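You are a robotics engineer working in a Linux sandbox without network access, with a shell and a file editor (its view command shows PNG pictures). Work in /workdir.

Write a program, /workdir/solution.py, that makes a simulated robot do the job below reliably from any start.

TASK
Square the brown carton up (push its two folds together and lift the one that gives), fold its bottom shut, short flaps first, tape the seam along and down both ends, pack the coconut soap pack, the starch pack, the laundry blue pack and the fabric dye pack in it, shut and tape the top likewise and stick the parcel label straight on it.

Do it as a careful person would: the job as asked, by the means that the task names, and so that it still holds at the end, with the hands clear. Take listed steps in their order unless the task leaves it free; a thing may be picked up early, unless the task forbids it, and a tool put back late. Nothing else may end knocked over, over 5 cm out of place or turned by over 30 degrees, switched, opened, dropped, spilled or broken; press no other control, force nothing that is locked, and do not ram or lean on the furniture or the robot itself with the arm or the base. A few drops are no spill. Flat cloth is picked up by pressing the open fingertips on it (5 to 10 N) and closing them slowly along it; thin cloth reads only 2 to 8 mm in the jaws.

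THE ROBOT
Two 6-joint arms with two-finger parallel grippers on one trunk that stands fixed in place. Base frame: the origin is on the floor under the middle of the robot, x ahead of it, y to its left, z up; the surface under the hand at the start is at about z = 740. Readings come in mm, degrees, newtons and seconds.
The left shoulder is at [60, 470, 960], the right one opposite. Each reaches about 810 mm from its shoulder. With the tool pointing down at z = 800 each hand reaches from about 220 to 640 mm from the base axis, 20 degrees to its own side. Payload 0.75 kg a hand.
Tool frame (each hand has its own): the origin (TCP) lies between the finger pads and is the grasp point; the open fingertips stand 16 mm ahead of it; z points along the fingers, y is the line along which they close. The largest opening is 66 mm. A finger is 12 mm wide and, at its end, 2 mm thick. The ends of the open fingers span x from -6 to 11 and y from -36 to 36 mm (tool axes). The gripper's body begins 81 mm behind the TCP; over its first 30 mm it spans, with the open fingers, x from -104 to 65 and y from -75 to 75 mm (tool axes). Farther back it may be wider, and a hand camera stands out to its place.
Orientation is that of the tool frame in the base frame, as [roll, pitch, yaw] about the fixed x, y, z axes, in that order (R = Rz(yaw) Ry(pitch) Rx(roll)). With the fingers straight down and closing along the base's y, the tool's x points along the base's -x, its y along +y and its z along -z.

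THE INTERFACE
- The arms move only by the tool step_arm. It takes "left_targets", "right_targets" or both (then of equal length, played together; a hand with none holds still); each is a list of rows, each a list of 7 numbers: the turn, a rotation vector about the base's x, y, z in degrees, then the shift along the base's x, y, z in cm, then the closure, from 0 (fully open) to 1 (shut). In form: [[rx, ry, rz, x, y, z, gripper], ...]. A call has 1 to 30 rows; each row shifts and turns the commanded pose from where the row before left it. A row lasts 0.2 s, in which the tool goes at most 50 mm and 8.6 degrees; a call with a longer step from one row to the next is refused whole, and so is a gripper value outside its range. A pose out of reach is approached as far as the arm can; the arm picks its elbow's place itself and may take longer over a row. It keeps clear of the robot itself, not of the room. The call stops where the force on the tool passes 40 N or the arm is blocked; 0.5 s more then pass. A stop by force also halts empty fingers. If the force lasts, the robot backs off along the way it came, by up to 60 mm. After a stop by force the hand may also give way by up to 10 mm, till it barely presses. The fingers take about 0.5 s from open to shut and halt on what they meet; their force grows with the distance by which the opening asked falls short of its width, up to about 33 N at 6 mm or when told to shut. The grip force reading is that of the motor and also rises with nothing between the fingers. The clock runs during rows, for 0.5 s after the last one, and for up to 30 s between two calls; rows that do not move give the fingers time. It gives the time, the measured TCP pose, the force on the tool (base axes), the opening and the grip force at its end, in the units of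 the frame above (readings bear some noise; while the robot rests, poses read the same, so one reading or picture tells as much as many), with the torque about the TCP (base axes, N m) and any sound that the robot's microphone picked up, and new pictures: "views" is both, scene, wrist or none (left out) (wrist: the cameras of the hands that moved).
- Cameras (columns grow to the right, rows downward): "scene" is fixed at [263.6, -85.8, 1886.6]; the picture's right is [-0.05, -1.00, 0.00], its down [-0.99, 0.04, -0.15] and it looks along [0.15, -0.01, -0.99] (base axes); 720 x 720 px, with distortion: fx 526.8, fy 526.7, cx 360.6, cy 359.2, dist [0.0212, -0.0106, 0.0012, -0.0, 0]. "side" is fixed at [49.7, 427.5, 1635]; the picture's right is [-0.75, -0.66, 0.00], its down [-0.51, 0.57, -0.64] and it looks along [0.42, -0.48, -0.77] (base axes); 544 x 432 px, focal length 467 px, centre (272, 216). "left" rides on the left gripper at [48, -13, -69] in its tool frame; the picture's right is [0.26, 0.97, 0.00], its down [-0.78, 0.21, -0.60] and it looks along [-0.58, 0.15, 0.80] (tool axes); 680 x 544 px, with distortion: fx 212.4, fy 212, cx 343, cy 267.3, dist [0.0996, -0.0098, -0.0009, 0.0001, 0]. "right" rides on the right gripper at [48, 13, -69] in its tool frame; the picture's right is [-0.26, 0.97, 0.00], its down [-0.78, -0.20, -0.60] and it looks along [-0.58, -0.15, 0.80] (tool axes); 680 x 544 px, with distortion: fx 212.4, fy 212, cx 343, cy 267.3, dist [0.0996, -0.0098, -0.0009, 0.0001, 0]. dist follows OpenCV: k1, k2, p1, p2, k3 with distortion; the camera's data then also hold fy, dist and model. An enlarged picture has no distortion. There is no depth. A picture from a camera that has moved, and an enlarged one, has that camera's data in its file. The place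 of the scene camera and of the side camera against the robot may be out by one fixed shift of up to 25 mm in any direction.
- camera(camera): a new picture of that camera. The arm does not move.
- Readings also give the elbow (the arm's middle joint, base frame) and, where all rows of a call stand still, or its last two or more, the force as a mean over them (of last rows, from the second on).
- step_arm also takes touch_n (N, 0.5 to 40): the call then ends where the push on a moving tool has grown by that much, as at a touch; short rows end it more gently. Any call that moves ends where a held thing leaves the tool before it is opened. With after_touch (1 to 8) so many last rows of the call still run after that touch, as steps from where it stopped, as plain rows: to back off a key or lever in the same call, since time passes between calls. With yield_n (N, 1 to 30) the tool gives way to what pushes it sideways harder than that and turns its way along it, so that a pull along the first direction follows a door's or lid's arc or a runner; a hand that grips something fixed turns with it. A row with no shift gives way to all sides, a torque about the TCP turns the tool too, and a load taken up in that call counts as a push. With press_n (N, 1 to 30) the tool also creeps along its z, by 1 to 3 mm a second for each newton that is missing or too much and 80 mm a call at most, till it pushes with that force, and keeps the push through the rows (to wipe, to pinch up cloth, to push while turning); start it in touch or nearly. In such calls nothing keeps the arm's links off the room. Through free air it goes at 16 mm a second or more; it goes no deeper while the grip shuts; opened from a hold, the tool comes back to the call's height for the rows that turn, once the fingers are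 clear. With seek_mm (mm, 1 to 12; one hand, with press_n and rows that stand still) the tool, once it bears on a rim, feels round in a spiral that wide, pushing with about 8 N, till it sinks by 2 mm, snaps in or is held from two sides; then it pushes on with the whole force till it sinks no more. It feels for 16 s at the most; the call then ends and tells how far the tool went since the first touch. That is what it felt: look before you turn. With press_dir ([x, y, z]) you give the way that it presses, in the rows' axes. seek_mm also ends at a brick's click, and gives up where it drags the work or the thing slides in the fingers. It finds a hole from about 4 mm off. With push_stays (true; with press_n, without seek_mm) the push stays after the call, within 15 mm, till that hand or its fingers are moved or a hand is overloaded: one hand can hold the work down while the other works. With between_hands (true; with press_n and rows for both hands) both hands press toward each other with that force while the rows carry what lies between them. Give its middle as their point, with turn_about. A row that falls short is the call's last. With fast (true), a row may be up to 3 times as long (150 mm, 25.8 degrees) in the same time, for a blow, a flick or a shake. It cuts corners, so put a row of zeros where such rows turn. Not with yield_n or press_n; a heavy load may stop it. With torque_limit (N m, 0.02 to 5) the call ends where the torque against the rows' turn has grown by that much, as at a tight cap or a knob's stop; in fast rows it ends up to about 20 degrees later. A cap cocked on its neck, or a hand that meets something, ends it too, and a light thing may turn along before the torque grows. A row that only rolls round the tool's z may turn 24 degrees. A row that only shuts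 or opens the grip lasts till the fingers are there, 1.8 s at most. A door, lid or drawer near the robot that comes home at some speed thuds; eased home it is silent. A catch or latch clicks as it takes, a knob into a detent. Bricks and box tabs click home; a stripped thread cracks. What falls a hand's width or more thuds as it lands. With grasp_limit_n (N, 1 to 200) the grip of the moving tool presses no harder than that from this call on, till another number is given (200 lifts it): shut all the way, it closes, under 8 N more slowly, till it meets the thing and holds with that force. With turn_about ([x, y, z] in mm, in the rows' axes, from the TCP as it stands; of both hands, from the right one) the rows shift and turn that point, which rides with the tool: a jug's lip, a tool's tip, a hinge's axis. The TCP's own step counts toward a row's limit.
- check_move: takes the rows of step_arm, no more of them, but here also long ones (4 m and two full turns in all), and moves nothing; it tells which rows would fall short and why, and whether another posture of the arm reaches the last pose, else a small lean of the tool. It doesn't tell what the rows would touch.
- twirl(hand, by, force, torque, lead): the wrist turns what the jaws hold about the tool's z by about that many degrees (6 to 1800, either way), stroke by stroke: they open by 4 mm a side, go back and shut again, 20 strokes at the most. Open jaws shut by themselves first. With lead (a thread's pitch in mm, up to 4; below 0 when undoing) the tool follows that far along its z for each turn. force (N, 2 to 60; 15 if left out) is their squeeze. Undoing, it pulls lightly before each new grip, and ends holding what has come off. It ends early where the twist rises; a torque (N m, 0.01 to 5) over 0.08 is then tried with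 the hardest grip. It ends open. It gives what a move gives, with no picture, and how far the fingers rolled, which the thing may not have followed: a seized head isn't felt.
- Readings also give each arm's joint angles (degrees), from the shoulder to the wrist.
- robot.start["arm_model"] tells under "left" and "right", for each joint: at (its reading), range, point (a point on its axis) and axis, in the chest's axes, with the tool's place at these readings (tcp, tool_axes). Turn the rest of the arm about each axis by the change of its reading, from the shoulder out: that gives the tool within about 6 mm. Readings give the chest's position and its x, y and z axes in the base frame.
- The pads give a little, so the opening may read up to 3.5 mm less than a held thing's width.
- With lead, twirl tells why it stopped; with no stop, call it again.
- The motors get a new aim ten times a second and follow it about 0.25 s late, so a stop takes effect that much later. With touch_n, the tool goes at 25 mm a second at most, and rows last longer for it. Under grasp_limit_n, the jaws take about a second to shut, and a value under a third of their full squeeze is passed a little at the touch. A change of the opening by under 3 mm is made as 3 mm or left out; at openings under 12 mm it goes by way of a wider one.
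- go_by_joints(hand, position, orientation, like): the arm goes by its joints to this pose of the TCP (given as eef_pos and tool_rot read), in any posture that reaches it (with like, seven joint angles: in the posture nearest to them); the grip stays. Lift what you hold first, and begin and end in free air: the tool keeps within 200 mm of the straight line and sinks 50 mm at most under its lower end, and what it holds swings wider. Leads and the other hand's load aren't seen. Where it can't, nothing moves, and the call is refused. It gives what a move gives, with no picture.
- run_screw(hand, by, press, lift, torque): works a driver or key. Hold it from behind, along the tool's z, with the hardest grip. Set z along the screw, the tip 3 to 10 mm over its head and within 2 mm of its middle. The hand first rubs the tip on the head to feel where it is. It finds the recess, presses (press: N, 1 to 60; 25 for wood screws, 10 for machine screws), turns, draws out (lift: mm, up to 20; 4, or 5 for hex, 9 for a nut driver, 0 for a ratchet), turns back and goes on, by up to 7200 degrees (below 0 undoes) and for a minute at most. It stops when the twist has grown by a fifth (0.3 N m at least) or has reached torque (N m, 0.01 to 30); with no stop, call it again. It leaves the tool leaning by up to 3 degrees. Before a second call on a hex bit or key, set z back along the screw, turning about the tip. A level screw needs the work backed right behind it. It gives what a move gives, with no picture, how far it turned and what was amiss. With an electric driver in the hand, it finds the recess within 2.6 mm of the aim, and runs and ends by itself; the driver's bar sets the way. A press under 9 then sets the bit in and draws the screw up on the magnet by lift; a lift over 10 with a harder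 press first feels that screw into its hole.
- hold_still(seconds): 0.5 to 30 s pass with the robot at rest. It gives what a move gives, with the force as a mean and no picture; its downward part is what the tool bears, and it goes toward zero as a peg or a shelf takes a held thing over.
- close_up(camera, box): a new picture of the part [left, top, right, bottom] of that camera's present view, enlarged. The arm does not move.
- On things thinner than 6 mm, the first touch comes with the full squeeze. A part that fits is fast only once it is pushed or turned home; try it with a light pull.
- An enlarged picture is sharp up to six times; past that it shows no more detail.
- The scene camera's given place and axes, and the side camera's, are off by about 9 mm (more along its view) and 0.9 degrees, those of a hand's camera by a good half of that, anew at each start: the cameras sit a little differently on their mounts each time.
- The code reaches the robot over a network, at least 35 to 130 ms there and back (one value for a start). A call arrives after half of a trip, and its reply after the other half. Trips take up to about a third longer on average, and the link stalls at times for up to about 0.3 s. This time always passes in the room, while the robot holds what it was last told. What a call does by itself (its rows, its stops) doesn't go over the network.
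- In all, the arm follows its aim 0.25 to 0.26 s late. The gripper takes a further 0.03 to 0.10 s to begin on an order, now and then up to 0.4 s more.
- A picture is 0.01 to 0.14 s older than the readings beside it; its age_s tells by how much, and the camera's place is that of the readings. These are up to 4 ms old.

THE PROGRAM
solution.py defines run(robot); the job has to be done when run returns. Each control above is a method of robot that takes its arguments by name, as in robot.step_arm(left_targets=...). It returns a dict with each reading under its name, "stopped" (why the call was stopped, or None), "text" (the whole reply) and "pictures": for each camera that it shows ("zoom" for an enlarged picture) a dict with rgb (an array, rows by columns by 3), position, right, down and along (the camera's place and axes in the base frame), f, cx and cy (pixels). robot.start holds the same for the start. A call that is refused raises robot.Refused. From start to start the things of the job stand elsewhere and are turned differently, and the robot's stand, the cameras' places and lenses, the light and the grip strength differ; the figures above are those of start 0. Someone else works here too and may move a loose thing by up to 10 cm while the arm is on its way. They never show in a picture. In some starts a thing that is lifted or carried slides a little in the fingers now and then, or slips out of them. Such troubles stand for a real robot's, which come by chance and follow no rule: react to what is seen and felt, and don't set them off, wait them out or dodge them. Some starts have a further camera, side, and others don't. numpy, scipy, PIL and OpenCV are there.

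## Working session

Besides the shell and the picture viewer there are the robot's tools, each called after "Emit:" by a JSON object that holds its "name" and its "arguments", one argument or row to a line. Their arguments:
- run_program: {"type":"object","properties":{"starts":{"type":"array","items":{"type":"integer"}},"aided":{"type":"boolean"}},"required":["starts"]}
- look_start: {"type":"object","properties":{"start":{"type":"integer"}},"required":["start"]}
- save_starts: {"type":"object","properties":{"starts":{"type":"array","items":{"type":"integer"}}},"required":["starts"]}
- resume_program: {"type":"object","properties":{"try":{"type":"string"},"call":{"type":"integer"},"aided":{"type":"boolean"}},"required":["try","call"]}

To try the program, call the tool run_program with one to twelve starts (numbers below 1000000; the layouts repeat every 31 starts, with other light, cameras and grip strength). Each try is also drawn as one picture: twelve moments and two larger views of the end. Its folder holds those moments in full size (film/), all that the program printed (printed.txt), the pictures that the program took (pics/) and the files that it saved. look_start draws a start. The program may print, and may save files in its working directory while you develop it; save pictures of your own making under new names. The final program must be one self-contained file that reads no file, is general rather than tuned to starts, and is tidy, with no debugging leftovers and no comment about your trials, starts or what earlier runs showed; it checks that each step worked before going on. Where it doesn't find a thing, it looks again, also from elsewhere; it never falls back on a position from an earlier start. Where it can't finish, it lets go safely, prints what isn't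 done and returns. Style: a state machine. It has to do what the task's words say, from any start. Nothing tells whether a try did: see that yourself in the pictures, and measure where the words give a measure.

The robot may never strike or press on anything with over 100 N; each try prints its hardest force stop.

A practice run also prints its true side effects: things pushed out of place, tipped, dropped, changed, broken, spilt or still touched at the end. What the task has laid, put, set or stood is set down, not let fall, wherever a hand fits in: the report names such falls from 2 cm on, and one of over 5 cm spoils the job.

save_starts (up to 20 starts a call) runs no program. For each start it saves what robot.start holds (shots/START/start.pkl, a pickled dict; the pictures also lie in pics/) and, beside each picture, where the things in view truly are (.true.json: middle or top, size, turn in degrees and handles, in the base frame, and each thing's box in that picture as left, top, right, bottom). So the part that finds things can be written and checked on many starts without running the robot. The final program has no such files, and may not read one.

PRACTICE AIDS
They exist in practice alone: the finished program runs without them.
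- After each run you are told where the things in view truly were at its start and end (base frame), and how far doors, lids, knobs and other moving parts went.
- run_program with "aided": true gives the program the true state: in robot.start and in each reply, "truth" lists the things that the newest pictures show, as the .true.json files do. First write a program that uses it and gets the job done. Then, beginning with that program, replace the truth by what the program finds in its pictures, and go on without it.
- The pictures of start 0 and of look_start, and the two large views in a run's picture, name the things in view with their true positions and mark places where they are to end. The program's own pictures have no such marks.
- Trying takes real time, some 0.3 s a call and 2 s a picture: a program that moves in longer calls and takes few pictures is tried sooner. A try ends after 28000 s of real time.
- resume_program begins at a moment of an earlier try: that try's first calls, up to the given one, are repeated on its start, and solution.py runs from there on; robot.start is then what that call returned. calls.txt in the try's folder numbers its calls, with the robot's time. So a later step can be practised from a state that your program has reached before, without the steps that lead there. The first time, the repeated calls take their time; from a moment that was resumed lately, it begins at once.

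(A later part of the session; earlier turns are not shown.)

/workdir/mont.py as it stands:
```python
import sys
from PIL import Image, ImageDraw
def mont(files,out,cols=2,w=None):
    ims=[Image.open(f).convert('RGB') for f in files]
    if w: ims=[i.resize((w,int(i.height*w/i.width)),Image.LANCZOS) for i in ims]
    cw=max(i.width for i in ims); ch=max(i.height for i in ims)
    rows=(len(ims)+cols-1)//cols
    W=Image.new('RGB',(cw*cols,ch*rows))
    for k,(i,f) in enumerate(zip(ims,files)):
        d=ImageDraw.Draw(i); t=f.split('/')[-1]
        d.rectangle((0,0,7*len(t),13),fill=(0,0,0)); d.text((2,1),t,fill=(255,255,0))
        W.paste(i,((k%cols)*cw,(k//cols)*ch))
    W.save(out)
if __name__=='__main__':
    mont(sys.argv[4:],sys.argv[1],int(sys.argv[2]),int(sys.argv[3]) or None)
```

```bash
cd /workdir && sed -n 420,800p src/d_job.py
```

```text
        ways = plan(body.choose([(20, 0), (14, 0), (7, 0), (24, -20), (26, -40), (30, -55)], plan))["left"]
        body.swing({"left": ways[0]})
        self.confirm("carton", "scene", "right")
        body.move({"left": ways[1:3]}, 14)
        body.settle("left")
        if body.grip("left", 1.0) > 7:
            raise Trouble("the flap is not in the fingers")
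        body.move({"left": ways[3:-1]}, 18, 5)
        body.move({"left": ways[-1]}, 6)
        body.grip("left", 0.6)
        self.nudge({"left": -body.aim("left")[1][:, 2] * 80})
        self.find_carton(standing("bottom", 0, 0, 3), near=S)
        return self.fold_short_flaps

    # ---- shutting a face

    def fold_short_flaps(self):
        body = self.body
        K = self.carton
        hinge = SEAM_HEIGHT[self.face] - 7
        slant = 20

        def fork(hand, angle, along, grip, off=0.0):
            out = K.u * SIDE[hand]
            lean = np.interp(angle, [90, 150], [20, 7])
            z = -Z - out * tan(lean) + K.n * tan(slant)
            R = axes(z, np.cross(K.n, z))
            p = K.at(SIDE[hand] * LENGTH / 2, 23 + 0.6 * slant, hinge) + (Z * cos(angle) - out * sin(angle)) * along
            p = p + (out * cos(angle) + Z * sin(angle)) * (CARD + off + 3 * sin(angle))
            return Way(p + R[:, 1] * (1 - grip) * FULL_OPENING / 2 * np.sign(R[:, 1] @ -out), R, grip)

        def both(poses, step):
            body.move({hand: [fork(hand, *pose) for pose in poses] for hand in HANDS}, step)

        def trial(option):
            nonlocal slant
            slant = option
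            return {hand: [fork(hand, 0, 88, 0.1, 25), fork(hand, 150, 56, 1.0)] for hand in HANDS}

        slant = body.choose((20, 24, 28, 32, 36), trial)
        body.swing({hand: fork(hand, 0, 88, 0.1, 25) for hand in HANDS})
        self.confirm("carton", "scene", *HANDS)
        both([(0, 62, 0.1, 14)], 12)
        body.settle(*HANDS, within=2.5)
        both([(0, 62, 0.3), (10, 62, 0.3), (25, 61, 0.3), (45, 60, 0.3)], 5)
        both([(70, 58, 0.4), (90, 54, 0.4), (100, 48, 0.4)], 8)
        deepest = 150 if self.face == "bottom" else 146
        both([(100, 56, 1.0)] + [(a, 56, 1.0) for a in np.linspace(110, deepest, 4)], 7)
        body.move({hand: Way(push=(K.u * SIDE[hand] - Z) * 11) for hand in HANDS})
        body.wait(20)
        body.move({hand: Way(push=ZERO) for hand in HANDS})
        both([(a, 56, 1.0) for a in (125, 100, 70)] + [(30, 100, 1.0)], 14)
        if self.find_carton(*[standing(self.face, 85, long) for long in (SPREAD[self.face], -5)]).shape[2::2].min() < 70:
            raise Trouble("a short flap did not stay folded")
        return self.fold_long_flaps

    def at_long_flap(self, K, hand, angle, along, off=0.0, push=0.0, lean=0.0):
        """A shut fingertip by a long flap folded in by angle: along it from its crease, and off its outer face."""
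        out = -K.n * SIDE[hand]
        normal = out * cos(angle) + Z * sin(angle)
        aside = -SIDE[hand] * np.interp(abs(angle), [10, 55], [17 if off >= 0 else 4, 0])
        p = K.at(aside, -SIDE[hand] * WIDTH / 2, SEAM_HEIGHT[self.face] - CARD)
        p = p + (Z * cos(angle) - out * sin(angle)) * along + normal * (CARD + off)
        return Way(p, leaning(K.n, (K.u * SIDE[hand], 36), (out, lean)), 1.0, -normal * push)

    def fold_long_flaps(self):
        body, K = self.body, self.carton

        def ways(poses, more):
            return {hand: [self.at_long_flap(K, hand, *pose, lean + more) for *pose, lean in poses] for hand in HANDS}

        folding = [(0, 56, 9, 0, 0), (10, 56, 8, 3, 0), (20, 56, 7, 6, 0), (30, 56, 5, 8, 0), (45, 56, 3, 9, 0),
                   (60, 55, 1, 10, 0), (75, 54, 0, 12, 0), (90, 54, 0, 14, 0)]
        leaving = [(75, 54, 0, 6, 0), (55, 56, 0, 0, 0), (25, 100, 0, 0, 0)]
        if self.face == "bottom":
            above, beside = (0, 110, 28, 0, 0), (0, 58, 24, 0, 0)
        else:
            above, beside = (0, 110, 72, 0, 20), (0, 36, 68, 0, 20)
            folding = [(-35, 56, 16, 0, 20), (-20, 56, 14, 2, 14), (0, 56, 12, 2, 5), *folding]
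        more = body.choose((0, 4, 8, 12, 16), lambda more: ways([above, beside, *folding, *leaving], more), 2)
        body.swing({hand: way for hand, (way,) in ways([above], more).items()})
        self.confirm("carton", "scene", *HANDS)
        body.move(ways([beside], more), 14)
        body.move(ways(folding, more), 5)
        body.wait(4)
        body.move(ways(leaving, more), 12)
        if self.find_carton(standing(self.face, 88, 53, 12), standing(self.face, 85, 0, 12)).shape[1::2].min() < 35:
            raise Trouble("a long flap did not stay folded")
        self.done.add(f"fold the {self.face} shut")
        return self.fetch_gun

    # ---- the tape gun

    def take_handle(self, at, force):
        body = self.body
        self.gun_handled = True
        self.done.discard("put the tape gun back")
        body.move({"right": at}, 15)
        body.settle("right")
        body.grip("right", 0.52, grasp_limit_n=200)
        if not 17 < body.grip("right", 1.0, grasp_limit_n=force) < 27:
            raise Trouble("the tape gun's handle is not in the fingers")

    def slide_gun(self, goal):
        """Takes the lying tape gun by its handle and slides it to the goal."""
        body, G = self.body, self.seen["tape gun"].place

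        def plan(option):
            side, lean = option
            start, end, ways = G.at(GUN_BALANCE[0]), goal.at(GUN_BALANCE[0]), []
            for k in np.linspace(0, 1, 7):
                P = Place(*(start + (end - start) * k)[:2], G.heading + wrap(goal.heading - G.heading) * k).moved(-GUN_BALANCE[0])
                R = leaning(P.n * side, (-P.u, lean))
                ways.append(Way(P.at(*GUN_GRIP) + Z * GUN_HEIGHT + R @ FINGERTIPS, R))
            return {"right": [Way(ways[0].p + Z * 120, ways[0].R, 0.25), *ways, Way(ways[-1].p + Z * 120, R)]}

        option = body.choose([(side, lean) for lean in (GUN_LEAN, 8, 25) for side in (1, -1)], plan)
        body.swing({"right": plan(option)["right"][0]})
        G = self.confirm("tape gun", "right")
        _, at, *sliding, above = plan(option)["right"]
        self.take_handle(at, 200)
        body.move({"right": sliding}, 10, 5)
        body.grip("right", 0.4)
        body.move({"right": above}, 15)
        if not self.find_gun().near(goal, 15, 12):
            raise Trouble("the tape gun did not slide to its place")

    def lifting(self, G):
        """The waypoints that raise the handle of the gun lying at G, with its nose on the table, and then lift it."""
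        def plan(twist):
            H = Place(*G.at(*GUN_GRIP)[:2], G.heading + twist)
            ways = []
            for droop, lean in zip(np.linspace(0, GUN_ANGLE, 5), np.linspace(GUN_LEAN, 0, 5)):
                R = leaning(-H.n, (-H.u, lean))
                handle = Z * (GUN_HEIGHT + GUN_GRIP[2]) - H.u * GUN_NOSE
                ways.append(Way(H.at(GUN_NOSE) + turn(H.n * droop) @ handle + R @ FINGERTIPS, R))
            return {"right": [Way(ways[0].p + Z * 120, ways[0].R), *ways, Way(ways[-1].p + Z * 100 + X * 35, R)]}

        return plan(self.body.choose(sorted(range(-16, 17), key=abs), plan, 1.5))["right"]

    def fetch_gun(self):
        """Grips the handle lightly and raises it, so that the gun swings in the jaws with its nose on the table."""
        body, arm, places = self.body, self.body.arms["right"], (self.gun_home, self.gun_aside)
        body.grip("right", 0.25)
        G = self.find_gun()
        if arm.leeway(self.lifting(G)) < 0:
            self.gun_home, self.gun_aside = places
            self.slide_gun(self.gun_aside)
        body.swing({"right": self.lifting(self.seen["tape gun"].place)[0]._replace(grip=0.25)})
        _, flat, *raised, lifted = self.lifting(self.confirm("tape gun", "right"))
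        self.take_handle(flat, 12)
        self.gun_axes = np.stack([vec(cos(GUN_ANGLE), 0, sin(GUN_ANGLE)), -Y, vec(sin(GUN_ANGLE), 0, -cos(GUN_ANGLE))], 1)
        arm.weight, arm.weight_at = GUN_WEIGHT * 0.75, ZERO
        body.move({"right": raised}, 10)
        body.grip("right", 1.0, grasp_limit_n=200)
        arm.weight, arm.weight_at = GUN_WEIGHT, self.gun_axes @ (GUN_BALANCE - GUN_GRIP)
        body.move({"right": lifted}, 14)
        self.check_gun()
        return self.hold_flaps

    def carries_gun(self):
        return self.body.holds("right") and self.body.arms["right"].weight > 0

    def measure_gun(self):
        """Measures how the gun sits in the fingers and makes its roller the working point; False if it isn't seen."""
        arm = self.body.arms["right"]
        hold = self.body.holds("right") and self.eyes.gun_in_hand(self.gun_axes)
        if hold:
            handle, self.gun_axes = hold
            arm.point = handle + self.gun_axes @ GUN_ROLLER
            arm.load = [cylinder(handle + self.gun_axes @ vec(x, y, 0), self.gun_axes, r + 14, 34) for x, y, r in GUN_DISCS]
        return bool(hold)

    def check_gun(self):
        if not self.measure_gun():
            raise Trouble("the tape gun does not sit in the fingers")

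    def roller(self, u, z, tilt, push=ZERO, twist=0):
        """The roller's middle over the seam, z above the shut flaps, the handle tilted toward the far end.

        The gun gives in the jaws before its roller bears on a wall, so the hand may twist on about its grip.
        It also leans a little across the seam, so that the load swings it against the hand's body and not away.
        """
        K = self.carton
        upright = np.stack([-Z, K.u, -K.n], 1) @ pitch(2 + tilt / 21)
        gun, hand = (turn(-K.n * angle) @ upright for angle in (tilt, tilt + twist))
        p = K.at(u, 0, SEAM_HEIGHT[self.face] + z) + (hand - gun) @ (GUN_ROLLER - GUN_GRIP)
        return Way(p, hand @ self.gun_axes.T, None, push)

    def on_wall(self, end, z, tilt, out=0):
        """The roller pressed on the near (1) or the far (-1) end wall."""
        return self.roller(end * (ROLLING + out), z + self.droop, tilt, -end * self.carton.u * 4.5, -end * self.twist)

    def roll_wall(self, end, start, stop):
        """Rolls along an end wall, and again with more pressure unless the tape is heard to unroll."""
        body, tilt = self.body, WALL_TILT[end]
        for attempt, twist in enumerate(WALL_TWIST[end] + vec(0, 3, 5)):
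            self.twist = self.droop = 0
            if attempt:
                body.move({"right": self.roller(end * (ROLLING + 14), start, tilt)}, 4)
            self.measure_gun()
            landing = [self.roller(end * (ROLLING + 14), start, tilt), self.on_wall(end, start, tilt)]
            self.twist = twist
            body.move({"right": [*landing, self.on_wall(end, start, tilt)]}, 4)
            self.droop = np.clip(-4 - body.miss("right")[2], 0, 8)
            body.sounds = []
            body.move({"right": self.on_wall(end, stop, tilt)}, 3)
            if "rip" in body.sounds and body.miss("right")[2] < 12:
                return True
        return False

    def hold_flaps(self):
        """Presses both long flaps down with the open left hand."""
        body = self.body
        K = self.carton
        top = SEAM_HEIGHT[self.face]
        R = leaning(K.n, (-K.u, 45))
        body.swing({"left": Way(K.at(-40, 0, top + 100), R, 0.15)})
        self.confirm("carton", "scene", "left")
        body.move({"left": [Way(K.at(5, 0, top + 65)), Way(K.at(5, 0, top + 47))]}, 12)
        body.settle("left")
        body.move({"left": [Way(K.at(5, 0, top + 27), push=-Z * 8), Way(K.at(5, 0, top + 4), R, 0.5, -Z * 20)]}, 5)
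        return self.start_tape

    def start_tape(self):
        """Rolls the tape up the near end."""
        body, roller, depth, tilt = self.body, self.roller, TAPE_DOWN[self.face][0], WALL_TILT[1]
        body.swing({"right": roller(ROLLING + 35, 25, 6)})
        self.check_gun()
        body.move({"right": [roller(ROLLING + 22, -15, 0), roller(ROLLING + 14, -depth, tilt)]}, 15)
        body.settle("right", within=2)
        if not self.roll_wall(1, -depth, -10):
            raise Trouble("the tape did not take hold")
        return self.round_edge

    def round_edge(self):
        """Rolls up over the near edge and along the first part of the seam."""
        body, roller = self.body, self.roller
        body.move({"right": [self.on_wall(1, 10, WALL_TILT[1]), roller(110, 24, 0), roller(92, 22, 0)]}, 4)
        body.sounds = []
        body.move({"right": [roller(92, 12, 0, -Z * 14), roller(58, 12, 10, -Z * 14)]}, 4)
        if set(body.sounds) & {"rip", "snap"} != {"rip"}:
            raise Trouble("the tape did not come round the edge")
        return self.shift_hold

    def shift_hold(self):
        """Moves the left hand off the seam, while the roller keeps the flaps down."""
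        body, K, top = self.body, self.carton, SEAM_HEIGHT[self.face]
        self.nudge({"left": Z * 18}, 6)
        body.move({"left": [Way(K.at(-20, 10, top + 35), grip=1.0),
                            Way(K.at(-50, 58, top + 25), leaning(K.n, (K.n, 42), (-K.u, 20)))]}, 12)
        self.track_carton()
        body.move({"left": [Way(self.carton.at(-50, 58, top + 3)), Way(push=-Z * 22)]}, 6)
        return self.tape_seam

    def tape_seam(self):
        """Rolls the rest of the seam, up to the far edge."""
        body = self.body
        body.sounds = []
        body.move({"right": self.roller(-94, 12, 10, -Z * 14)}, 8)
        behind = np.clip(body.miss("right") @ self.carton.u, 0, 10)
        self.track_carton()
        body.move({"right": self.roller(-102 - behind, 12, 10, -Z * 14)}, 4)
        return self.tape_far_end

    def tape_far_end(self):
        """Carries the tape over the far edge and rolls it down the wall."""
        body, roller, tilt = self.body, self.roller, WALL_TILT[-1]
        body.move({"right": [roller(-ROLLING - 10, 17, 20), roller(-ROLLING - 20, 0, 50), roller(-ROLLING - 14, -23, tilt)]}, 6, 5)
        self.strip_whole = set(body.sounds) & {"rip", "snap"} == {"rip"}
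        self.roll_wall(-1, -23, -TAPE_DOWN[self.face][1])
        return self.cut_tape

    def cut_tape(self):
        """Tips the blade into the tape."""
        body, depth = self.body, TAPE_DOWN[self.face][1]
        for rise, tilt in ((3, 52), (3, 45), (3, 40), (3, 35), (4, 30), (7, 25), (12, 20)):
            if "snap" not in body.sounds:
                blade = max(0, 25 * cos(tilt) - 10 * sin(tilt) - ROLLER_RADIUS)
                body.move({"right": self.on_wall(-1, rise - depth, tilt, blade)}, 3, 3)
        return self.clear_seam

    def clear_seam(self):
        body, K, roller = self.body, self.carton, self.roller
        body.move({"right": [roller(-ROLLING - 33, -35, 38), roller(-ROLLING - 45, 0, 25), roller(-ROLLING - 20, 50, 5)]}, 14)
        self.nudge({"left": Z * 30})
        self.nudge({"left": Z * 60 + K.n * 30 - K.u * 40}, 25)
        self.park("left")
        body.move({"right": roller(ROLLING + 30, 35, 8)})
        if not self.strip_whole or "snap" not in body.sounds:
            raise Trouble("the tape was not laid and cut in one piece")
        self.done.add(f"tape the {self.face}")
        return self.lay_gun_down

    def lift_gun_clear(self):
        """Takes the gun off the carton from wherever its roller is, and the left hand after it."""
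        body, K, top = self.body, self.carton, SEAM_HEIGHT[self.face]
        p, R = body.aim("right")
        if Block(K, 400, 240, top + 40).distance(p[None]) < 0:
            (u, _, z), nose = K.local(p) - Z * top, R @ self.gun_axes[:, 0]
            u += 25 * np.sign(u) * (z < 5)
            body.move({"right": [self.roller(u, z + 10, min(38, atan2(nose @ K.u, -nose[2]))), self.roller(u, 60, 5)]}, 12)
            self.withdraw("left")
            self.park("left")
            body.move({"right": self.roller(ROLLING + 30, 60, 8)})
        else:
            self.withdraw("right", "left")
            self.park("left")

    def near_home(self, within):
        """The gun's place on the way from where it belongs to where it was slid aside."""
        way = self.gun_aside.centre - self.gun_home.centre
        return self.gun_home.shifted(way * min(1, within / (np.linalg.norm(way) + 1)))

    def gun_rest(self):
        """The gun stays aside while the carton stands bottom up; then it goes as near home as the carton allows."""
        if self.face == "bottom":
            return self.gun_aside
        return min(map(self.near_home, (0, 7, 14, 21, 28)), key=lambda G: crowding(self.carton, "top", G))

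    def lay_gun_down(self):
        body, arm = self.body, self.body.arms["right"]
        arm.point = FINGERTIPS
        above, flat, *raised, lifted = self.lifting(self.gun_rest())
        body.swing({"right": lifted})
        body.move({"right": raised[-1]}, 10)
        arm.unload()
        body.move({"right": [*raised[-2::-1], Way(flat.p - Z * 2, flat.R)]}, 10)
        body.grip("right", 0.25, grasp_limit_n=200)
        body.move({"right": above}, 15)
        return self.tidy_gun

    def tidy_gun(self):
        def near(G, goal, distance):
            return G.moved(GUN_BALANCE[0]).near(goal.moved(GUN_BALANCE[0]), distance, 18)

        rest = self.gun_rest()
        if not near(self.find_gun(), rest, 28 if rest.near(self.gun_home, 10, 5) else 14):
            self.slide_gun(rest)
        if near(self.seen["tape gun"].place, self.gun_home, 45):
            self.done.add("put the tape gun back")
        return self.check_seam

    def check_seam(self):
        """Makes sure that the flaps lie shut, that the gap between them shows nowhere and that both ends are taped."""
        top = SEAM_HEIGHT[self.face]
        seen = self.find_carton(standing(self.face, 90, 90, 12), standing(self.face, 88, 53, 12))
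        if f"tape the {self.face}" not in self.done:
            return self.fetch_gun
        if seen.shape[1::2].min() < 75 or self.eyes.bare_seam(seen.place, top) or min(self.tape_on_ends([top - 34], *HANDS)) < 0.08:
            self.done.remove(f"tape the {self.face}")
            raise Trouble("the tape does not cover the seam and both ends")
        return self.turn_over if self.face == "bottom" else self.fetch_label

    # ---- turning it over and packing it

    def clasp(self, P, z, lean, roll, gap=0.0, push=18):
        """The hands on the long walls of a carton at P: the open left one leant and then rolled, the right one as a pivot.

        The left fingertips grip while they stand about square to the wall; leant farther, they let the carton swing.
        """
        out = WIDTH / 2 + CARD + gap
        R = turn(-P.n * roll) @ axes(-P.n * cos(lean) + Z * sin(lean), -P.u)
        return {"left": Way(P.at(0, out + 8.5 * sin(abs(lean)), z), R, 0.45, -P.n * push),
                "right": Way(P.at(0, -out - 2, z), leaning(P.n, (-P.n, 52), (P.u, 35)) @ yaw(-20), 1.0, P.n * push)}

    def carry(self, poses, *pace):
        self.body.move({hand: [self.clasp(*pose)[hand] for pose in poses] for hand in HANDS}, *pace)

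    def take_carton(self):
        body, K, (z, lean, roll) = self.body, self.carton, CLASP[self.face]
        body.arms["left"].point, body.arms["right"].point = FINGER_ENDS, FINGER_CORNER
        body.swing(self.clasp(K, 215, lean, roll, 30, 0))
        self.confirm("carton", "scene", *HANDS)
        self.carry([(K, z, lean, roll, 14, 0)], 15)
        body.settle(*HANDS)
        self.carry([(K, z, lean, roll, 0, 0), (K, z, lean, roll)], 4)
        if (body.miss("right") - body.miss("left")) @ K.n > 25:
            raise Trouble("the carton is not between the hands")

    def put_carton(self):
```

```bash
cd /workdir && sed -n 66,135p runs/080_start119/log.txt | cut -c1-330
```

```text
#136 l p[458 30 974] e[-1 0 1] F[2 -1 6] g0 r p[306 -106 976] e[3 1 2] F[3 2 6] g0
#137 l p[397 -19 923] e[2 3 4] F[-2 4 28] g0 r p[367 -57 920] e[-1 -2 1] F[-4 -6 21] g0
#139 l p[412 -17 1006] e[0 2 -2] F[-10 15 -5] g0 r p[350 -59 1010] e[1 1 2] F[2 1 -6] g0
 see#143 carton [381 -41] -33 [92 54 89 56 93] s0.96 d0.1 err [-1.1 -0.4] 0.4 | bB52 bW88 fB52 lB97 lW92 rB100 rW92
== fetch_gun @143 t301
#144 grip r 0.25 -> 49.8 F0.0 2.9s
 see#147 tape gu [302 -416] 8 s0.94 d0.2 err [0.6 -0.9] -0.8
 conf#149 tape gu [304 -418] 9 s0.99 d0.2 err [2.2 -3.2] -0.2
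 NOTE#150 {'stopped': 'stopped in row 9 (right hand): the force on the tool passed its limit at 51 N (the readings are from after the stop); the commanded pose is now the measured one', 'stopped in row 9 (right
 TEXT t: 317.1; left_eef_pos: [360.8, 270.8, 1132.4]; left_tool_rot: [177.7, 54.1, 90.7]; left_contact_force: [0.3, 0.0, 0.2]; left_wrist_torque: [0.1, 0.01, -0.05]; left_grip_width: 0.0; left_gripper_force: 24.3; left_joint angles: [7.4, -12.4, 0.0, 105.5, 54.0, 79.3, -87.8]; left_elbow: [54.0, 470.9, 1266.1]; right_eef_pos: [3
#150
TROUBLE fetch_gun stopped in row 9 (right hand): the force on the tool passed its limit at 51 N (the readings are from after the stop); the commanded pose is now the measured one
 T bB52 fB52 lB97 rB100 rW92 ('c', [340, -112, 866], -33.0, 90) ('gun', [409, -384, 769], 8.0, 0)
 H [362. 264. 1123.] [7. -12. 106. 54. 79. -88.] [0. 0. 0.] 0.0 [379. -406. 791.] [15. 7. 142. -26. 13. -131.] [4. -0. -4.] 49.8
 P ('coconut', [422, 349, 762], -62.0, 0) ('starch ', [344, 308, 761], -62.0, 0) ('laundry', [481, 236, 759], -62.0, 0) ('fabric ', [404, 195, 758], -62.0, 0) [[319.0, -415.0, 769.0]]
== recover:fetch_gun @151 t317
#152 r p[369 -404 1015] e[2 1 5] F[0 0 -8] g50
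== tidy_gun @152 t322
 see#156 tape gu [323 -411] 8 s0.91 d0.2 err [0.9 -1.1] -0.1
 conf#158 tape gu [323 -412] 9 s0.94 d0.3 err [0.6 -2.4] 0.6
#159 r p[380 -401 747] e[0 2 0] F[1 3 13] g49
#163 grip r 0.52 -> 32.8 F2.4 1.0s
#164 grip r 1.00 -> 21.8 F32.8 1.2s
#165 r p[354 -412 746] e[0 -3 0] F[11 2 -6] g22
#166 grip r 0.40 -> 39.8 F0.1 1.2s
#167 r p[354 -413 866] e[-1 -4 -1] F[-1 0 -8] g40
 see#170 tape gu [298 -419] 7 s0.95 d0.2 err [0.8 -1.3] -0.8
== check_seam @170 t345
 see#175 carton [382 -41] -33 [92 53 89 55 91] s0.91 d0.1 err [-0.4 -0.4] 0.1 | bB52 bW88 fB52 lB97 lW92 rB100 rW92
== fetch_gun @175 t352
#176 grip r 0.25 -> 49.8 F0.0 2.9s
 see#179 tape gu [298 -419] 8 s0.94 d0.2 err [1. -1.2] -0.7
 conf#181 tape gu [301 -420] 8 s0.93 d0.3 err [3. -2.8] -0.1
 NOTE#182 {'stopped': 'stopped in row 9 (right hand): the force on the tool passed its limit at 47 N (the readings are from after the stop); the commanded pose is now the measured one', 'stopped in row 9 (right
 TEXT t: 368.3; left_eef_pos: [367.0, 270.3, 1129.1]; left_tool_rot: [178.3, 53.7, 91.2]; left_contact_force: [0.5, -0.5, 0.0]; left_wrist_torque: [0.09, -0.01, -0.02]; left_grip_width: 0.0; left_gripper_force: 24.5; left_joint angles: [7.4, -11.1, 0.0, 104.6, 53.6, 79.3, -87.7]; left_elbow: [61.1, 470.1, 1266.0]; right_eef_pos:
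#182
TROUBLE fetch_gun stopped in row 9 (right hand): the force on the tool passed its limit at 47 N (the readings are from after the stop); the commanded pose is now the measured one
 T bB52 bW88 fB52 lB97 rB100 rW92 ('c', [340, -112, 866], -33.0, 90) ('gun', [386, -394, 769], 8.0, 0)
 H [368. 264. 1120.] [7. -11. 105. 54. 79. -88.] [0. -0. 0.] 0.0 [357. -417. 754.] [15. 14. 144. -40. 9. -113.] [-5. 1. 4.] 49.8
 P ('coconut', [422, 349, 762], -62.0, 0) ('starch ', [344, 308, 761], -62.0, 0) ('laundry', [481, 236, 759], -62.0, 0) ('fabric ', [404, 195, 758], -62.0, 0) [[296.0, -424.0, 769.0]]
== recover:fetch_gun @183 t368
#184 r p[351 -414 1015] e[4 2 5] F[1 0 -8] g50
== tidy_gun @184 t373
 see#188 tape gu [300 -419] 8 s0.93 d0.2 err [0.8 -0.7] -0.6
== check_seam @188 t379
 see#193 carton [382 -41] -33 [92 53 88 54 92] s0.98 d0.1 err [-0.7 -0.5] 0.3 | bB52 bW88 fB52 lB97 lW92 rB100 rW92
== fetch_gun @193 t385
#194 grip r 0.25 -> 49.8 F0.1 2.7s
 see#197 tape gu [300 -419] 8 s0.94 d0.2 err [1.1 -0.5] -0.6
 conf#199 tape gu [302 -421] 8 s0.97 d0.2 err [2.3 -3.2] 0.1
#200 r p[361 -415 747] e[0 -1 0] F[2 3 5] g50
#201 grip r 0.52 -> 32.6 F3.0 1.2s
#202 grip r 1.00 -> 27.2 F10.0 3.3s
TROUBLE fetch_gun the tape gun's handle is not in the fingers
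 T bB52 bW88 lB97 rB100 rW92 ('c', [340, -112, 866], -33.0, 90) ('gun', [390, -397, 769], 6.0, 0)
 H [362. 264. 1122.] [8. -12. 105. 54. 79. -88.] [6. -0. 0.] 0.0 [362. -414. 747.] [14. 16. 143. -35. 8. -124.] [-5. -1. 10.] 27.2
 P ('coconut', [422, 349, 762], -62.0, 0) ('starch ', [344, 308, 761], -62.0, 0) ('laundry', [481, 236, 759], -62.0, 0) ('fabric ', [404, 195, 758], -62.0, 0) [[299.0, -424.0, 769.0]]
== recover:fetch_gun @203 t406
#204 grip r 0.32 -> 45.2 F0.1 2.4s
#205 r p[351 -411 1010] e[-1 1 0] F[-1 0 -8] g45
== tidy_gun @205 t413
 see#208 tape gu [303 -420] 5 s0.94 d0.2 err [0.5 -1.1] -0.7
== check_seam @208 t419
 see#212 carton [382 -41] -33 [92 52 88 54 92] s0.97 d0.2 err [-0.7 -0.4] 0.2 | bB52 bW88 fB52 lB97 lW92 rB100 rW92
== fetch_gun @212 t424
#213 grip r 0.25 -> 49.2 F0.1 3.1s
 see#216 tape gu [303 -420] 6 s0.93 d0.2 err [0.8 -1. ] -0.6
 conf#218 tape gu [306 -421] 7 s0.96 d0.2 err [3.1 -2.9] 0.4
#219 r p[363 -416 747] e[-2 0 0] F[-7 3 12] g49
#221 grip r 0.52 -> 33.2 F5.0 1.2s
```

```bash
cd /workdir && sed -n 149,152p runs/080_start119/calls.txt | cut -c1-700; sed -n 181,184p runs/080_start119/calls.txt | cut -c1-700; python3 mont.py v/a.png 3 520 runs/080_start119/L149_right.png runs/080_start119/p151_trouble.png runs/080_start119/p183_trouble.png; grep -n "TEXT" runs/080_start119/log.txt | cut -c330-900
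```

```text
149 314.5 s camera
150 317.1 s step_arm
151 317.2 s close_up
152 321.7 s step_arm
181 365.2 s camera
182 368.3 s step_arm
183 368.3 s close_up
184 373.4 s step_arm
: [369.2, -406.9, 804.8]; right_tool_rot: [-177.4, -19.5, -9.7]; right_contact_force: [4.2, -0.1, -4.1]; right_wrist_torque: [0.12, -0.19, 0.09]; right_grip_width: 49.8; right_gripper_force: 0.2; right_joint angles: [15.2, 7.1, 0.0, 142.0, -25.8, 13.3, -131.4]; right_elbow: [153.0, -445.0, 1250.0]; right joints allow a turn about the tool's z of: [310.0, -40.0]; chest position: [0.3, 0.1, 960.0] ROWS {'right_targets': 9}
_pos: [346.8, -417.0, 767.7]; right_tool_rot: [-178.5, -15.9, -13.6]; right_contact_force: [-5.4, 1.1, 4.2]; right_wrist_torque: [-0.29, -0.43, -0.19]; right_grip_width: 49.8; right_gripper_force: 0.2; right_joint angles: [14.6, 13.5, 0.0, 144.5, -40.4, 9.4, -112.8]; right_elbow: [184.1, -438.0, 1238.0]; right joints allow a turn about the tool's z of: [290.0, -60.0]; chest position: [0.0, 0.2, 9 ROWS {'right_targets': 9}
```

View /workdir/v/a.png

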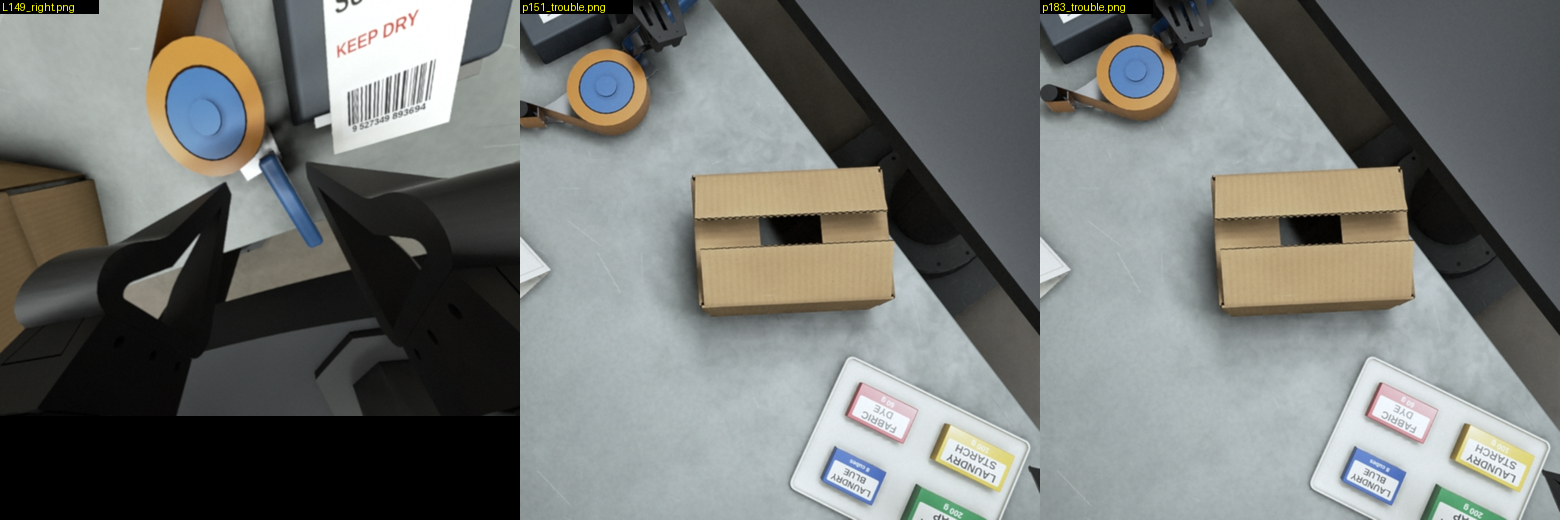

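```bash
cd /workdir && sed -n 800,1081p src/d_job.py; cat src/e_machine.py
```

```text
    def put_carton(self):
        S, (z, lean, roll) = self.station, CLASP["top"]
        self.carry([(S, z + 25, lean, roll), (S, z + 15, lean, roll)], 12, 5)
        self.carry([(S, z - 2, lean, roll), (S, z - 2, lean, roll, 0, 0), (S, z, lean, roll, 14, 0)], 4)
        self.carry([(S, 215, 35, roll, 30, 0)], 15)
        for arm in self.body.arms.values():
            arm.unload()

    def turn_over(self):
        """Rolls the carton over in the air between the hands, and lets it hang until its weight has righted it."""
        self.take_carton()
        rising = [(self.carton.moved(turned=5), 140, -10, 0), (self.carton.moved(turned=10), 168, 5, 0)]
        self.carry([*rising, *[(ALOFT, 205, 5, roll) for roll in (0, 60, 120, 180)]], 12, 6)
        self.face, self.station = "top", self.choose_station("top", self.near_home(28))
        self.carry([(self.station, 205, 28, 180)], 12, 5)
        self.body.wait(3)
        self.put_carton()
        return self.check_turn

    def check_turn(self):
        """The carton's outline is the same either way up, so the tape on an end wall has to tell."""
        K = self.find_carton(standing("top", 0, 0, 3), near=self.station).place
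        foot, head = self.tape_on_ends((32, SEAM_HEIGHT["bottom"] - 32), "left")
        if foot < head:
            self.face = "bottom"
            raise Trouble("the carton did not turn over")
        return self.spread_flaps if K.near(self.station, 35, 10) else self.replace_carton

    def replace_carton(self):
        """Brings the open carton to its station, where the arms reach all of it."""
        self.take_carton()
        self.put_carton()
        if not self.find_carton(standing("top", 0, 0, 3), near=self.station).place.near(self.station, 35, 10):
            raise Trouble("the carton is not where the arms reach it")
        return self.spread_flaps

    def spread_flaps(self):
        """Bends the long flaps outward, to make room for the hand."""
        body, K = self.body, self.carton

        def both(poses, step):
            body.move({hand: [self.at_long_flap(K, hand, *pose) for pose in poses] for hand in HANDS}, step)

        body.swing({hand: self.at_long_flap(K, hand, 0, 110, -30) for hand in HANDS})
        self.confirm("carton", "scene", *HANDS)
        both([(0, 62, -24)], 14)
        body.settle(*HANDS, within=2.5)
        both([(0, 60, -11), (-10, 60, -10, -2), (-20, 60, -8, -3), (-35, 58, -6, -5), (-50, 58, -5, -6), (-65, 58, -4, -7)], 5)
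        body.wait(3)
        both([(-45, 60, -6, -2), (-25, 62, -14), (-10, 115, -20)], 12)
        if self.find_carton(standing("top", 0, SPREAD["top"]), standing("top", 0, -10, 12)).shape[1::2].max() > -22:
            raise Trouble("a long flap did not stay spread")
        return self.fetch_pack

    def next_pack(self):
        return next((name for name in PACKS if f"pack the {name}" not in self.done), None)

    def fetch_pack(self):
        """Takes the next pack from wherever it lies."""
        body, K, name = self.body, self.carton, self.next_pack()
        try:
            P = self.find_from_above("left", lying_pack(name), self.seen[name].place, (130, 130), range(-90, 90, 10))
        except Trouble:
            P = self.find_from_above("left", lying_pack(name), K.moved(0, 40), (260, 260), range(-90, 90, 10))
        (_, width, height), lean = PACKS[name][0], PACKING[name][2]
        toward = unit((P.centre - SHOULDER["left"]) * [1, 1, 0])
        obstacles = [Block(K, 227, 250, 180)]
        if Block(K, LENGTH, WIDTH, 100).distance(P.centre[None]) < 0:
            obstacles = [wall for side in (1, -1) for wall in (Block(K.moved(side * (LENGTH / 2 + 50)), 100, 300, 175),
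                                                               Block(K.moved(0, side * (WIDTH / 2 + 50)), 300, 100, 105))]

        def plan(option):
            roll, more, facing, pull = option
            F = Place(*P.centre[:2], P.heading + facing)
            R = turn(F.u * roll) @ leaning(F.n, (-F.u, lean + more))
            tip = F.at(0, 0, TRAY_FLOOR + height - PACK_BITE)
            above = tip + Z * 40 - R[:, 2] * 30
            return {"left": [Way(p, R) for p in (above + Z * 140 - toward * pull, above + Z * 60 - toward * pull / 2, above, tip)]}

        option = body.choose(product((0, 8, -8, 16, -16), (0, 8, -8, 14), (0, 180), (0, 80, 130)), plan, 6, obstacles)
        high, over, _, _ = plan(option)["left"]
        body.swing({"left": high._replace(grip=0.0)})
        body.move({"left": over})
        P = self.confirm(name, "left")
        *lifted, at = plan(option)["left"]
        body.move({"left": [lifted[-1], at]}, 14)
        body.settle("left")
        if abs(body.grip("left", 1.0) - width) > 6:
            body.grip("left", 0.0)
            raise Trouble(f"the {name} is not in the fingers")
        body.move({"left": lifted[::-1]}, 14)
        return self.stow_pack

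    def stow_pack(self):
        body, K, name = self.body, self.carton, self.next_pack()
        (length, width, height), (u, n, lean) = PACKS[name][0], PACKING[name]
        roll, low = 12 * np.sign(n), FLOOR + height - PACK_BITE + 10

        def inside(u, n, z, lean, roll=0):
            return Way(K.at(u, n, z), turn(K.u * roll) @ leaning(K.n, (-K.u, lean)))

        def plan(lean):
            return {"left": [inside(-40, 0, 240, 25), inside(-12, 0, 140, max(lean, 10)),
                             inside((u - 12) / 2, n / 3, 95, lean, roll / 3), inside(u, n * 0.85, low + 25, lean, roll)]}

        lean = body.choose([lean + more for more in (0, 4, 8, 12)], plan)
        outside, entry = inside(-140, 40, 250, 25), plan(lean)["left"]
        body.swing({"left": outside})
        self.confirm("carton", "scene", "right")
        body.move({"left": entry[:2]}, 16)
        body.settle("left", within=2)
        body.move({"left": [*entry[2:], inside(u, n - 4 * np.sign(n), low, lean, roll)]}, 8)
        body.grip("left", 1 - (width + 8) / FULL_OPENING)
        body.move({"left": [*entry[::-1], outside]}, 16)
        slot = self.find_carton(standing("top", 0, SPREAD["top"])).place.moved(u, n)
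        spots = np.mgrid[-length / 3:length / 3:9j, -width / 3:width / 3:5j, FLOOR + height:200:200].T[0]
        if self.eyes.look(["scene"], slot.centre, 200)[0].evidence(BROWN, slot.placed(spots)).mean() > 0.3:
            raise Trouble(f"the {name} is not in its place in the carton")
        self.done.add(f"pack the {name}")
        return self.fetch_pack if self.next_pack() else self.fold_short_flaps

    # ---- the label

    def at_label(self, F, u, z, dip, grip=None):
        """The right fingertips on a label that points along F.u and slopes down by dip."""
        askew = self.label_hold[0]
        along, normal = F.u * cos(dip) - Z * sin(dip), F.u * sin(dip) + Z * cos(dip)
        return Way(F.at(u, 0, z), axes(along * cos(askew) + F.n * sin(askew), normal), grip)

    def label_place(self):
        """Along the seam on the left flap, pointing so that the hand comes from the right."""
        return self.carton.moved(0, LABEL_ASIDE, 0 if self.label_hold[0] > 0 else 180)

    def label_ways(self, F):
        """Brings the label's far end down on the carton and lowers the near end round it."""
        top, free, steeper = SEAM_HEIGHT["top"], LABEL[0] - LABEL_BITE, (abs(self.label_hold[0]) - 30) / 3
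        arc = [self.at_label(F, LABEL[0] / 2 - free * cos(slope), top + 3 + free * sin(slope), dip + steeper)
               for slope, dip in ((48, 38), (36, 36), (24, 34), (13, 33), (5, 32))]
        return [Way(arc[0].p + Z * 50, arc[0].R), *arc]

    def fetch_label(self):
        body = self.body
        L = self.find_label()
        bite, shelf = LABEL_BITE - LABEL[0] / 2, FEEDER[2]
        between = Way(vec(400, -280, 1050), leaning(-X))

        def plan(option):
            self.label_hold = option
            dip = option[1]
            poses = ((bite - 32, shelf + 80, dip, 0.55), (bite - 30, shelf + 12, dip), (bite, shelf, dip),
                     (bite - 12, shelf + 35, dip), (bite - 15, shelf + 150, dip))
            return {"right": [*[self.at_label(L, *pose) for pose in poses], between, *self.label_ways(self.label_place())]}

        option = body.choose([(askew, dip) for dip in (35, 42) for askew in (30, 40, -30, -40, 48, -48)], plan, 4)
        body.swing({"right": plan(option)["right"][0]})
        L = self.confirm("label", "scene", "right")
        before, at, *lifted = plan(option)["right"][1:5]
        body.move({"right": before}, 12)
        body.settle("right")
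        body.move({"right": at}, 6)
        body.settle("right")
        body.grip("right", 1.0)
        body.move({"right": lifted}, 8)
        body.swing({"right": between})
        return self.lay_label

    def lay_label(self):
        """Allows for how the label sits in the fingers, lays it down and pins it with the left hand before letting go."""
        body, K, F, top = self.body, self.carton, self.label_place(), SEAM_HEIGHT["top"]
        body.swing({"right": self.label_ways(F)[0]})
        self.confirm("carton", "scene", "left")
        tips = body.pose("right")[0]
        T = Place(*tips[:2], F.heading)
        held = self.find([held_label(tips[2] - TABLE, 45)], T, (20, 20), range(-24, 25, 6),
                         lambda attempt: self.from_aside(attempt, ["left"]))
        twist, bite = wrap(held.place.heading - T.heading) * cos(held.shape[0]), LABEL[0] / 2 - LABEL_BITE
        above, *arc = self.label_ways(F.moved(-bite, 0, -twist).moved(bite, -T.local(held.place.centre)[1]))
        body.move({"right": above})
        body.swing({"left": Way(F.at(35, 0, top + 90) + K.n * 50, leaning(K.u, (K.n, 36), (-K.u, 5)), 1.0)})
        body.move({"right": arc[0]}, 10)
        body.settle("right")
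        self.label_down = True
        body.move({"right": arc[1:]}, 6)
        body.move({"left": [Way(F.at(30, 0, top + 30) + K.n * 5), Way(F.at(30, 0, top + 1)), Way(push=-Z * 10)]}, 8)
        body.move({"left": Way(F.at(0, 0, top + 1))}, 6)
        body.grip("right", 0.75)
        body.move({"right": [Way(arc[-1].p - F.u * 28 + Z * 6), Way(arc[-1].p - F.u * 45 + Z * 90)]}, 6)
        self.nudge({"left": Z * 50})
        self.park("right")
        return self.press_label

    def press_label(self):
        body = self.body
        F, top = self.carton.moved(0, LABEL_ASIDE), SEAM_HEIGHT["top"]
        R = leaning(F.n, (-F.u, 28))
        body.swing({"left": Way(F.at(0, 0, top + 50), R, 0.2)})
        for u, grip in ((0, 0.2), (44, 0.2), (44, 0.8), (-44, 0.8), (-44, 0.2)):
            body.move({"left": [Way(F.at(u, 0, top + 20), grip=grip), Way(F.at(u, 0, top + 3)), Way(push=-Z * 12),
                                Way(push=ZERO), Way(F.at(u, 0, top + 20))]}, 10)
        self.nudge({"left": Z * 60})
        K = self.find_carton(standing("top", 90, 90, 3)).place
        L = self.find([flat_label(top)], self.label_place(), (50, 50), range(-24, 25, 6), self.from_aside).place
        corners = np.abs(K.local(upright_box(L, (*LABEL, 0), 0, WHITE)[0][1])).max(0)
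        if abs(wrap(L.heading - K.heading, 180)) > 8 or corners[0] > END_WALL or corners[1] > WIDTH / 2 + 2 * CARD:
            print("The label is on the carton, but not straight on its top.")
        else:
            self.done.add("stick the label on")
        return None

    # ---- after a trouble

    def recover(self, failed):
        """Takes the hands out of the work, looks at how things stand and gives the state to go on from."""
        body = self.body
        if self.carries_gun():
            self.lift_gun_clear()
            return self.lay_gun_down
        if failed == self.stow_pack and body.holds("left"):
            self.withdraw("left")
            self.find_carton(self.seen["carton"].thing, hands=["right"])
            return failed
        if failed == self.lay_label and not self.label_down:
            return self.recover_label()
        self.release(failed)
        if failed in (self.make_room, self.square, self.stand_up):
            seen = self.find_carton(lying(FLAT, 0.2), lying(20), lying(50), lying(83), standing("bottom", 0, 0, 3))
            if len(seen.shape) == 1 and seen.shape[0] < 70:
                return self.size_up
            self.done.add("square the carton up")
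            return self.stand_up if len(seen.shape) == 1 else self.fold_short_flaps
        if failed in (self.fold_short_flaps, self.fold_long_flaps):
            seen = self.find_carton(*[standing(self.face, short, long, 15) for short, long
                                      in ((85, SPREAD[self.face]), (85, 0), (88, 53), (45, SPREAD[self.face]), (0, SPREAD[self.face]))])
            return self.fold_long_flaps if seen.shape[1::2].max() > 30 else self.fold_short_flaps
        if self.gun_handled or failed in (self.fetch_gun, self.check_seam):
            return self.tidy_gun
        if failed in (self.turn_over, self.check_turn):
            if self.face == "top":
                return self.check_turn
            self.find_carton(standing("bottom", 90, 90, 3))
            return self.turn_over
        if failed == self.spread_flaps:
            self.find_carton(standing("top", 0, 0, 12), standing("top", 0, SPREAD["top"], 12))
        elif self.done:
            self.find_carton(self.seen["carton"].thing)
        onward = {self.replace_carton: self.spread_flaps, self.stow_pack: self.fetch_pack, self.lay_label: self.press_label}
        return onward.get(failed, failed)

    def recover_label(self):
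        """Keeps the fingers shut on the label, unless it is seen to be on the feeder still."""
        self.withdraw("right", "left")
        self.find_carton(self.seen["carton"].thing)
        try:
            self.find_label()
        except Trouble:
            return self.lay_label
        return self.fetch_label

    def release(self, failed):
        """Sets down what is being carried, lets go and takes the hands clear."""
        body = self.body
        if np.array_equal(body.arms["left"].point, FINGER_ENDS):
            self.set_down(*HANDS)
            across = unit(body.aim("left")[0] - body.aim("right")[0])
            self.nudge({"left": across * 15, "right": -across * 15})
        for hand in HANDS:
            if body.arms[hand].grip == 1 and body.opening(hand) > 2 and failed != self.fetch_label:
                self.set_down(hand)
        self.let_go(*HANDS)

    def give_up(self, failed):
        """Leaves the work as it is, with the tape gun back on the table and the hands clear."""
        for _ in range(4):
            try:
                if self.carries_gun():
                    self.lift_gun_clear()
                    self.lay_gun_down()
                self.release(failed)
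                self.park(*HANDS)
                return
            except Trouble as trouble:
                print(f"While letting go: {trouble}.")


def work(job, state):
    """Runs the states; after a trouble it recovers and goes on, up to three times for each state of a step."""
    troubles, failed = Counter(), None
    while state:
        try:
            state, failed = job.recover(failed) if failed else state(), None
        except Trouble as trouble:
            print(f"{state.__name__}: {trouble}.")
            key, failed = (state.__name__, job.face, job.next_pack()), state
            troubles[key] += 1
            if troubles[key] > 3:
                return job.give_up(failed)


def run(robot):
    job = Job(robot)
    work(job, job.get_ready)
    undone = [step for step in STEPS if step not in job.done]
    print(f"Not done: {'; '.join(undone)}." if undone else "The parcel is packed, taped and labelled.")
```

```bash
cd /workdir && grep -n -B14 -A4 "TROUBLE" runs/080_start120/log.txt | cut -c1-250 | head -70; echo ======; grep -n -B8 -A3 "TROUBLE" runs/080_start121/log.txt | cut -c1-420 | head -30
```

```text
170-== stow_pack @275 t570
171- conf#278 carton [374 -15] -31 [89 -34 0 -36 2] s0.99 d0.2 err [-0.5 -0.3] -0.2 | bB90 bT-39 bW88 fB90 fT-33 rB93 rW92
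172-#279 l p[364 -7 879] e[0 2 -1] F[0 1 3] g49
173-#281 l p[436 -15 777] e[1 0 2] F[1 -1 4] g49
174-#282 grip l 0.12 -> 58.1 F0.0 1.1s
175-#283 l p[277 88 991] e[2 -3 1] F[6 -12 1] g58
176- see#287 carton [375 -14] -31 [89 -34 1 -36 1] s0.82 d0.2 err [0. 0.1] 0.0 | bT-39 bW88 fT-33 rW92
177-== fetch_pack @288 t593
178- see#291 laundry [488 445] 78 s0.88 d0.6 err [0.2 1. ] 0.2
179-#293 l p[490 449 889] e[1 1 1] F[2 0 5] g66
180- conf#294 laundry [487 443] 78 s1.00 d0.5 err [-1.8 2.4] -0.0
181-#295 l p[488 443 760] e[2 0 1] F[4 1 5] g66
182-#299 grip l 1.00 -> 0.0 F26.1 1.4s
183-#300 grip l 0.00 -> 66.0 F0.0 1.3s
184:TROUBLE fetch_pack the laundry blue pack is not in the fingers
185- T bT-39 fT-33 ('c', [329, -83, 792], 148.0, 90) ('gun', [506, -266, 769], 0.0, 0)
186- H [488. 443. 758.] [0. 32. 100. 10. 48. 72.] [-1. -0. 3.] 66.0 [339. -377. 1046.] [-19. -15. 123. 52. 90. 64.] [0. 0. 0.] 0.0
187- P ('coconut', [397, -75, 765], -31.0, 0) ('starch ', [435, -16, 764], -32.0, 0) ('laundry', [511, 386, 759], 77.0, 0) ('fabric ', [577, 419, 758], 77.0, 0) [[412.0, -283.0, 769.0]]
188-== recover:fetch_pack @301 t611
--
286-== clear_seam @431 t870
287-#432 r p[239 39 892] e[0 -1 -4] F[1 1 -10] g22
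288-#433 l p[351 51 881] e[1 -2 3] F[-1 0 -7] g0
289-#434 l p[323 95 940] e[-3 -2 2] F[9 -9 -2] g0
290-#436 r p[511 -87 879] e[0 -1 -1] F[-14 -10 -10] g22
291-== lay_gun_down @436 t882
292-#438 r p[520 -276 862] e[2 -1 11] F[8 3 3] g22
293-#439 r p[478 -277 750] e[3 -1 5] F[2 -1 20] g22
294-#440 grip r 0.25 -> 49.9 F0.1 1.9s
295-#441 r p[474 -275 866] e[0 1 -1] F[0 -2 -7] g50
296-== tidy_gun @441 t896
297- see#444 tape gu [419 -278] 0 s0.90 d0.2 err [0.2 -0.1] -0.4
298-== check_seam @444 t902
299- see#448 carton [371 -22] -23 [89 73 88 76 88] s0.75 d0.2 err [0.7 -1.9] 1.7 | bT90 bW89 fT90 lT90 lW91 rT90
300:TROUBLE check_seam the tape does not cover the seam and both ends
301- T bT90 bW89 fT90 lT90 lW91 rT90 ('c', [333, -94, 792], 154.0, 90) ('gun', [505, -267, 769], 0.0, 0)
302- H [361. 288. 1128.] [1. -15. 106. 57. 83. -92.] [3. -1. 0.] 0.0 [339. -378. 1044.] [-19. -14. 122. 52. 91. 64.] [11. -2. 0.] 49.9
303- P ('coconut', [398, -80, 765], -23.0, 0) ('starch ', [428, -16, 764], -24.0, 0) ('laundry', [309, -32, 762], -24.0, 0) ('fabric ', [335, 31, 761], -25.0, 0) [[412.0, -284.0, 769.0]]
304-== recover:check_seam @449 t906
======
214-#352 l p[337 45 929] e[-1 -3 2] F[0 1 -7] g0 r p[445 -23 917] e[-2 -2 -10] F[-3 -1 -7] g0
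215- see#356 carton [372 -17] -33 [89 -35 85 -37 85] s0.85 d0.2 err [0.8 -1. ] 0.5 | bT-41 bW89 fT-34 lT83 lW91 rT87
216-== fold_long_flaps @356 t708
217- conf#360 carton [371 -17] -34 [89 -35 86 -37 82] s0.86 d0.3 err [-0. -0.9] 0.0 | bB90 bT-41 bW89 fB90 fT-34 lT83 lW91 rT87 rW91
218-#361 l p[463 91 879] e[-3 -5 1] F[3 -2 4] g0 r p[276 -131 872] e[-2 0 -6] F[4 1 5] g0
219- NOTE#363 {'stopped': 'stopped in row 10 (right hand): the force on the tool passed its limit at 40 N (the readings are from after the stop); the commanded pose is now the measured one', 'stopped in row 10 (rig
220- TEXT t: 724.3; left_eef_pos: [368.1, 0.6, 863.6]; left_tool_rot: [178.7, 36.1, 144.9]; left_contact_force: [-2.9, 5.7, 3.1]; left_wrist_torque: [-0.27, 0.07, -0.14]; left_grip_width: 0.0; left_gripper_force: 26.1; left_joint angles: [62.7, 30.7, 0.0, 92.2, -36.2, 29.8, 55.4]; left_elbow: [154.0, 288.0, 1188.0]; right_eef_pos: [359.8, -52.2, 856.3]; right_tool_rot: [-174.0, -36.0, 145.7]; right_contact_force: [2.
221-#363
222:TROUBLE fold_long_flaps stopped in row 10 (right hand): the force on the tool passed its limit at 40 N (the readings are from after the stop); the commanded pose is now the measured one
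223- T bB90 bT90 bW90 fB90 fT90 lT92 lW90 rT92 rW90 ('c', [326, -91, 792], 150.0, 90) ('gun', [503, -272, 769], 12.0, 0)
224- H [383. 2. 848.] [63. 31. 92. -36. 30. 55.] [-3. 6. 3.] 0.0 [356. -37. 846.] [42. 49. 59. 33. 88. 68.] [2. 0. 3.] 0.0
225- P ('coconut', [393, -84, 765], 155.0, 0) ('starch ', [427, -21, 764], 152.0, 0) ('laundry', [309, -29, 762], 150.0, 0) ('fabric ', [340, 27, 761], 152.0, 0) [[415.0, -308.0, 769.0]]
```

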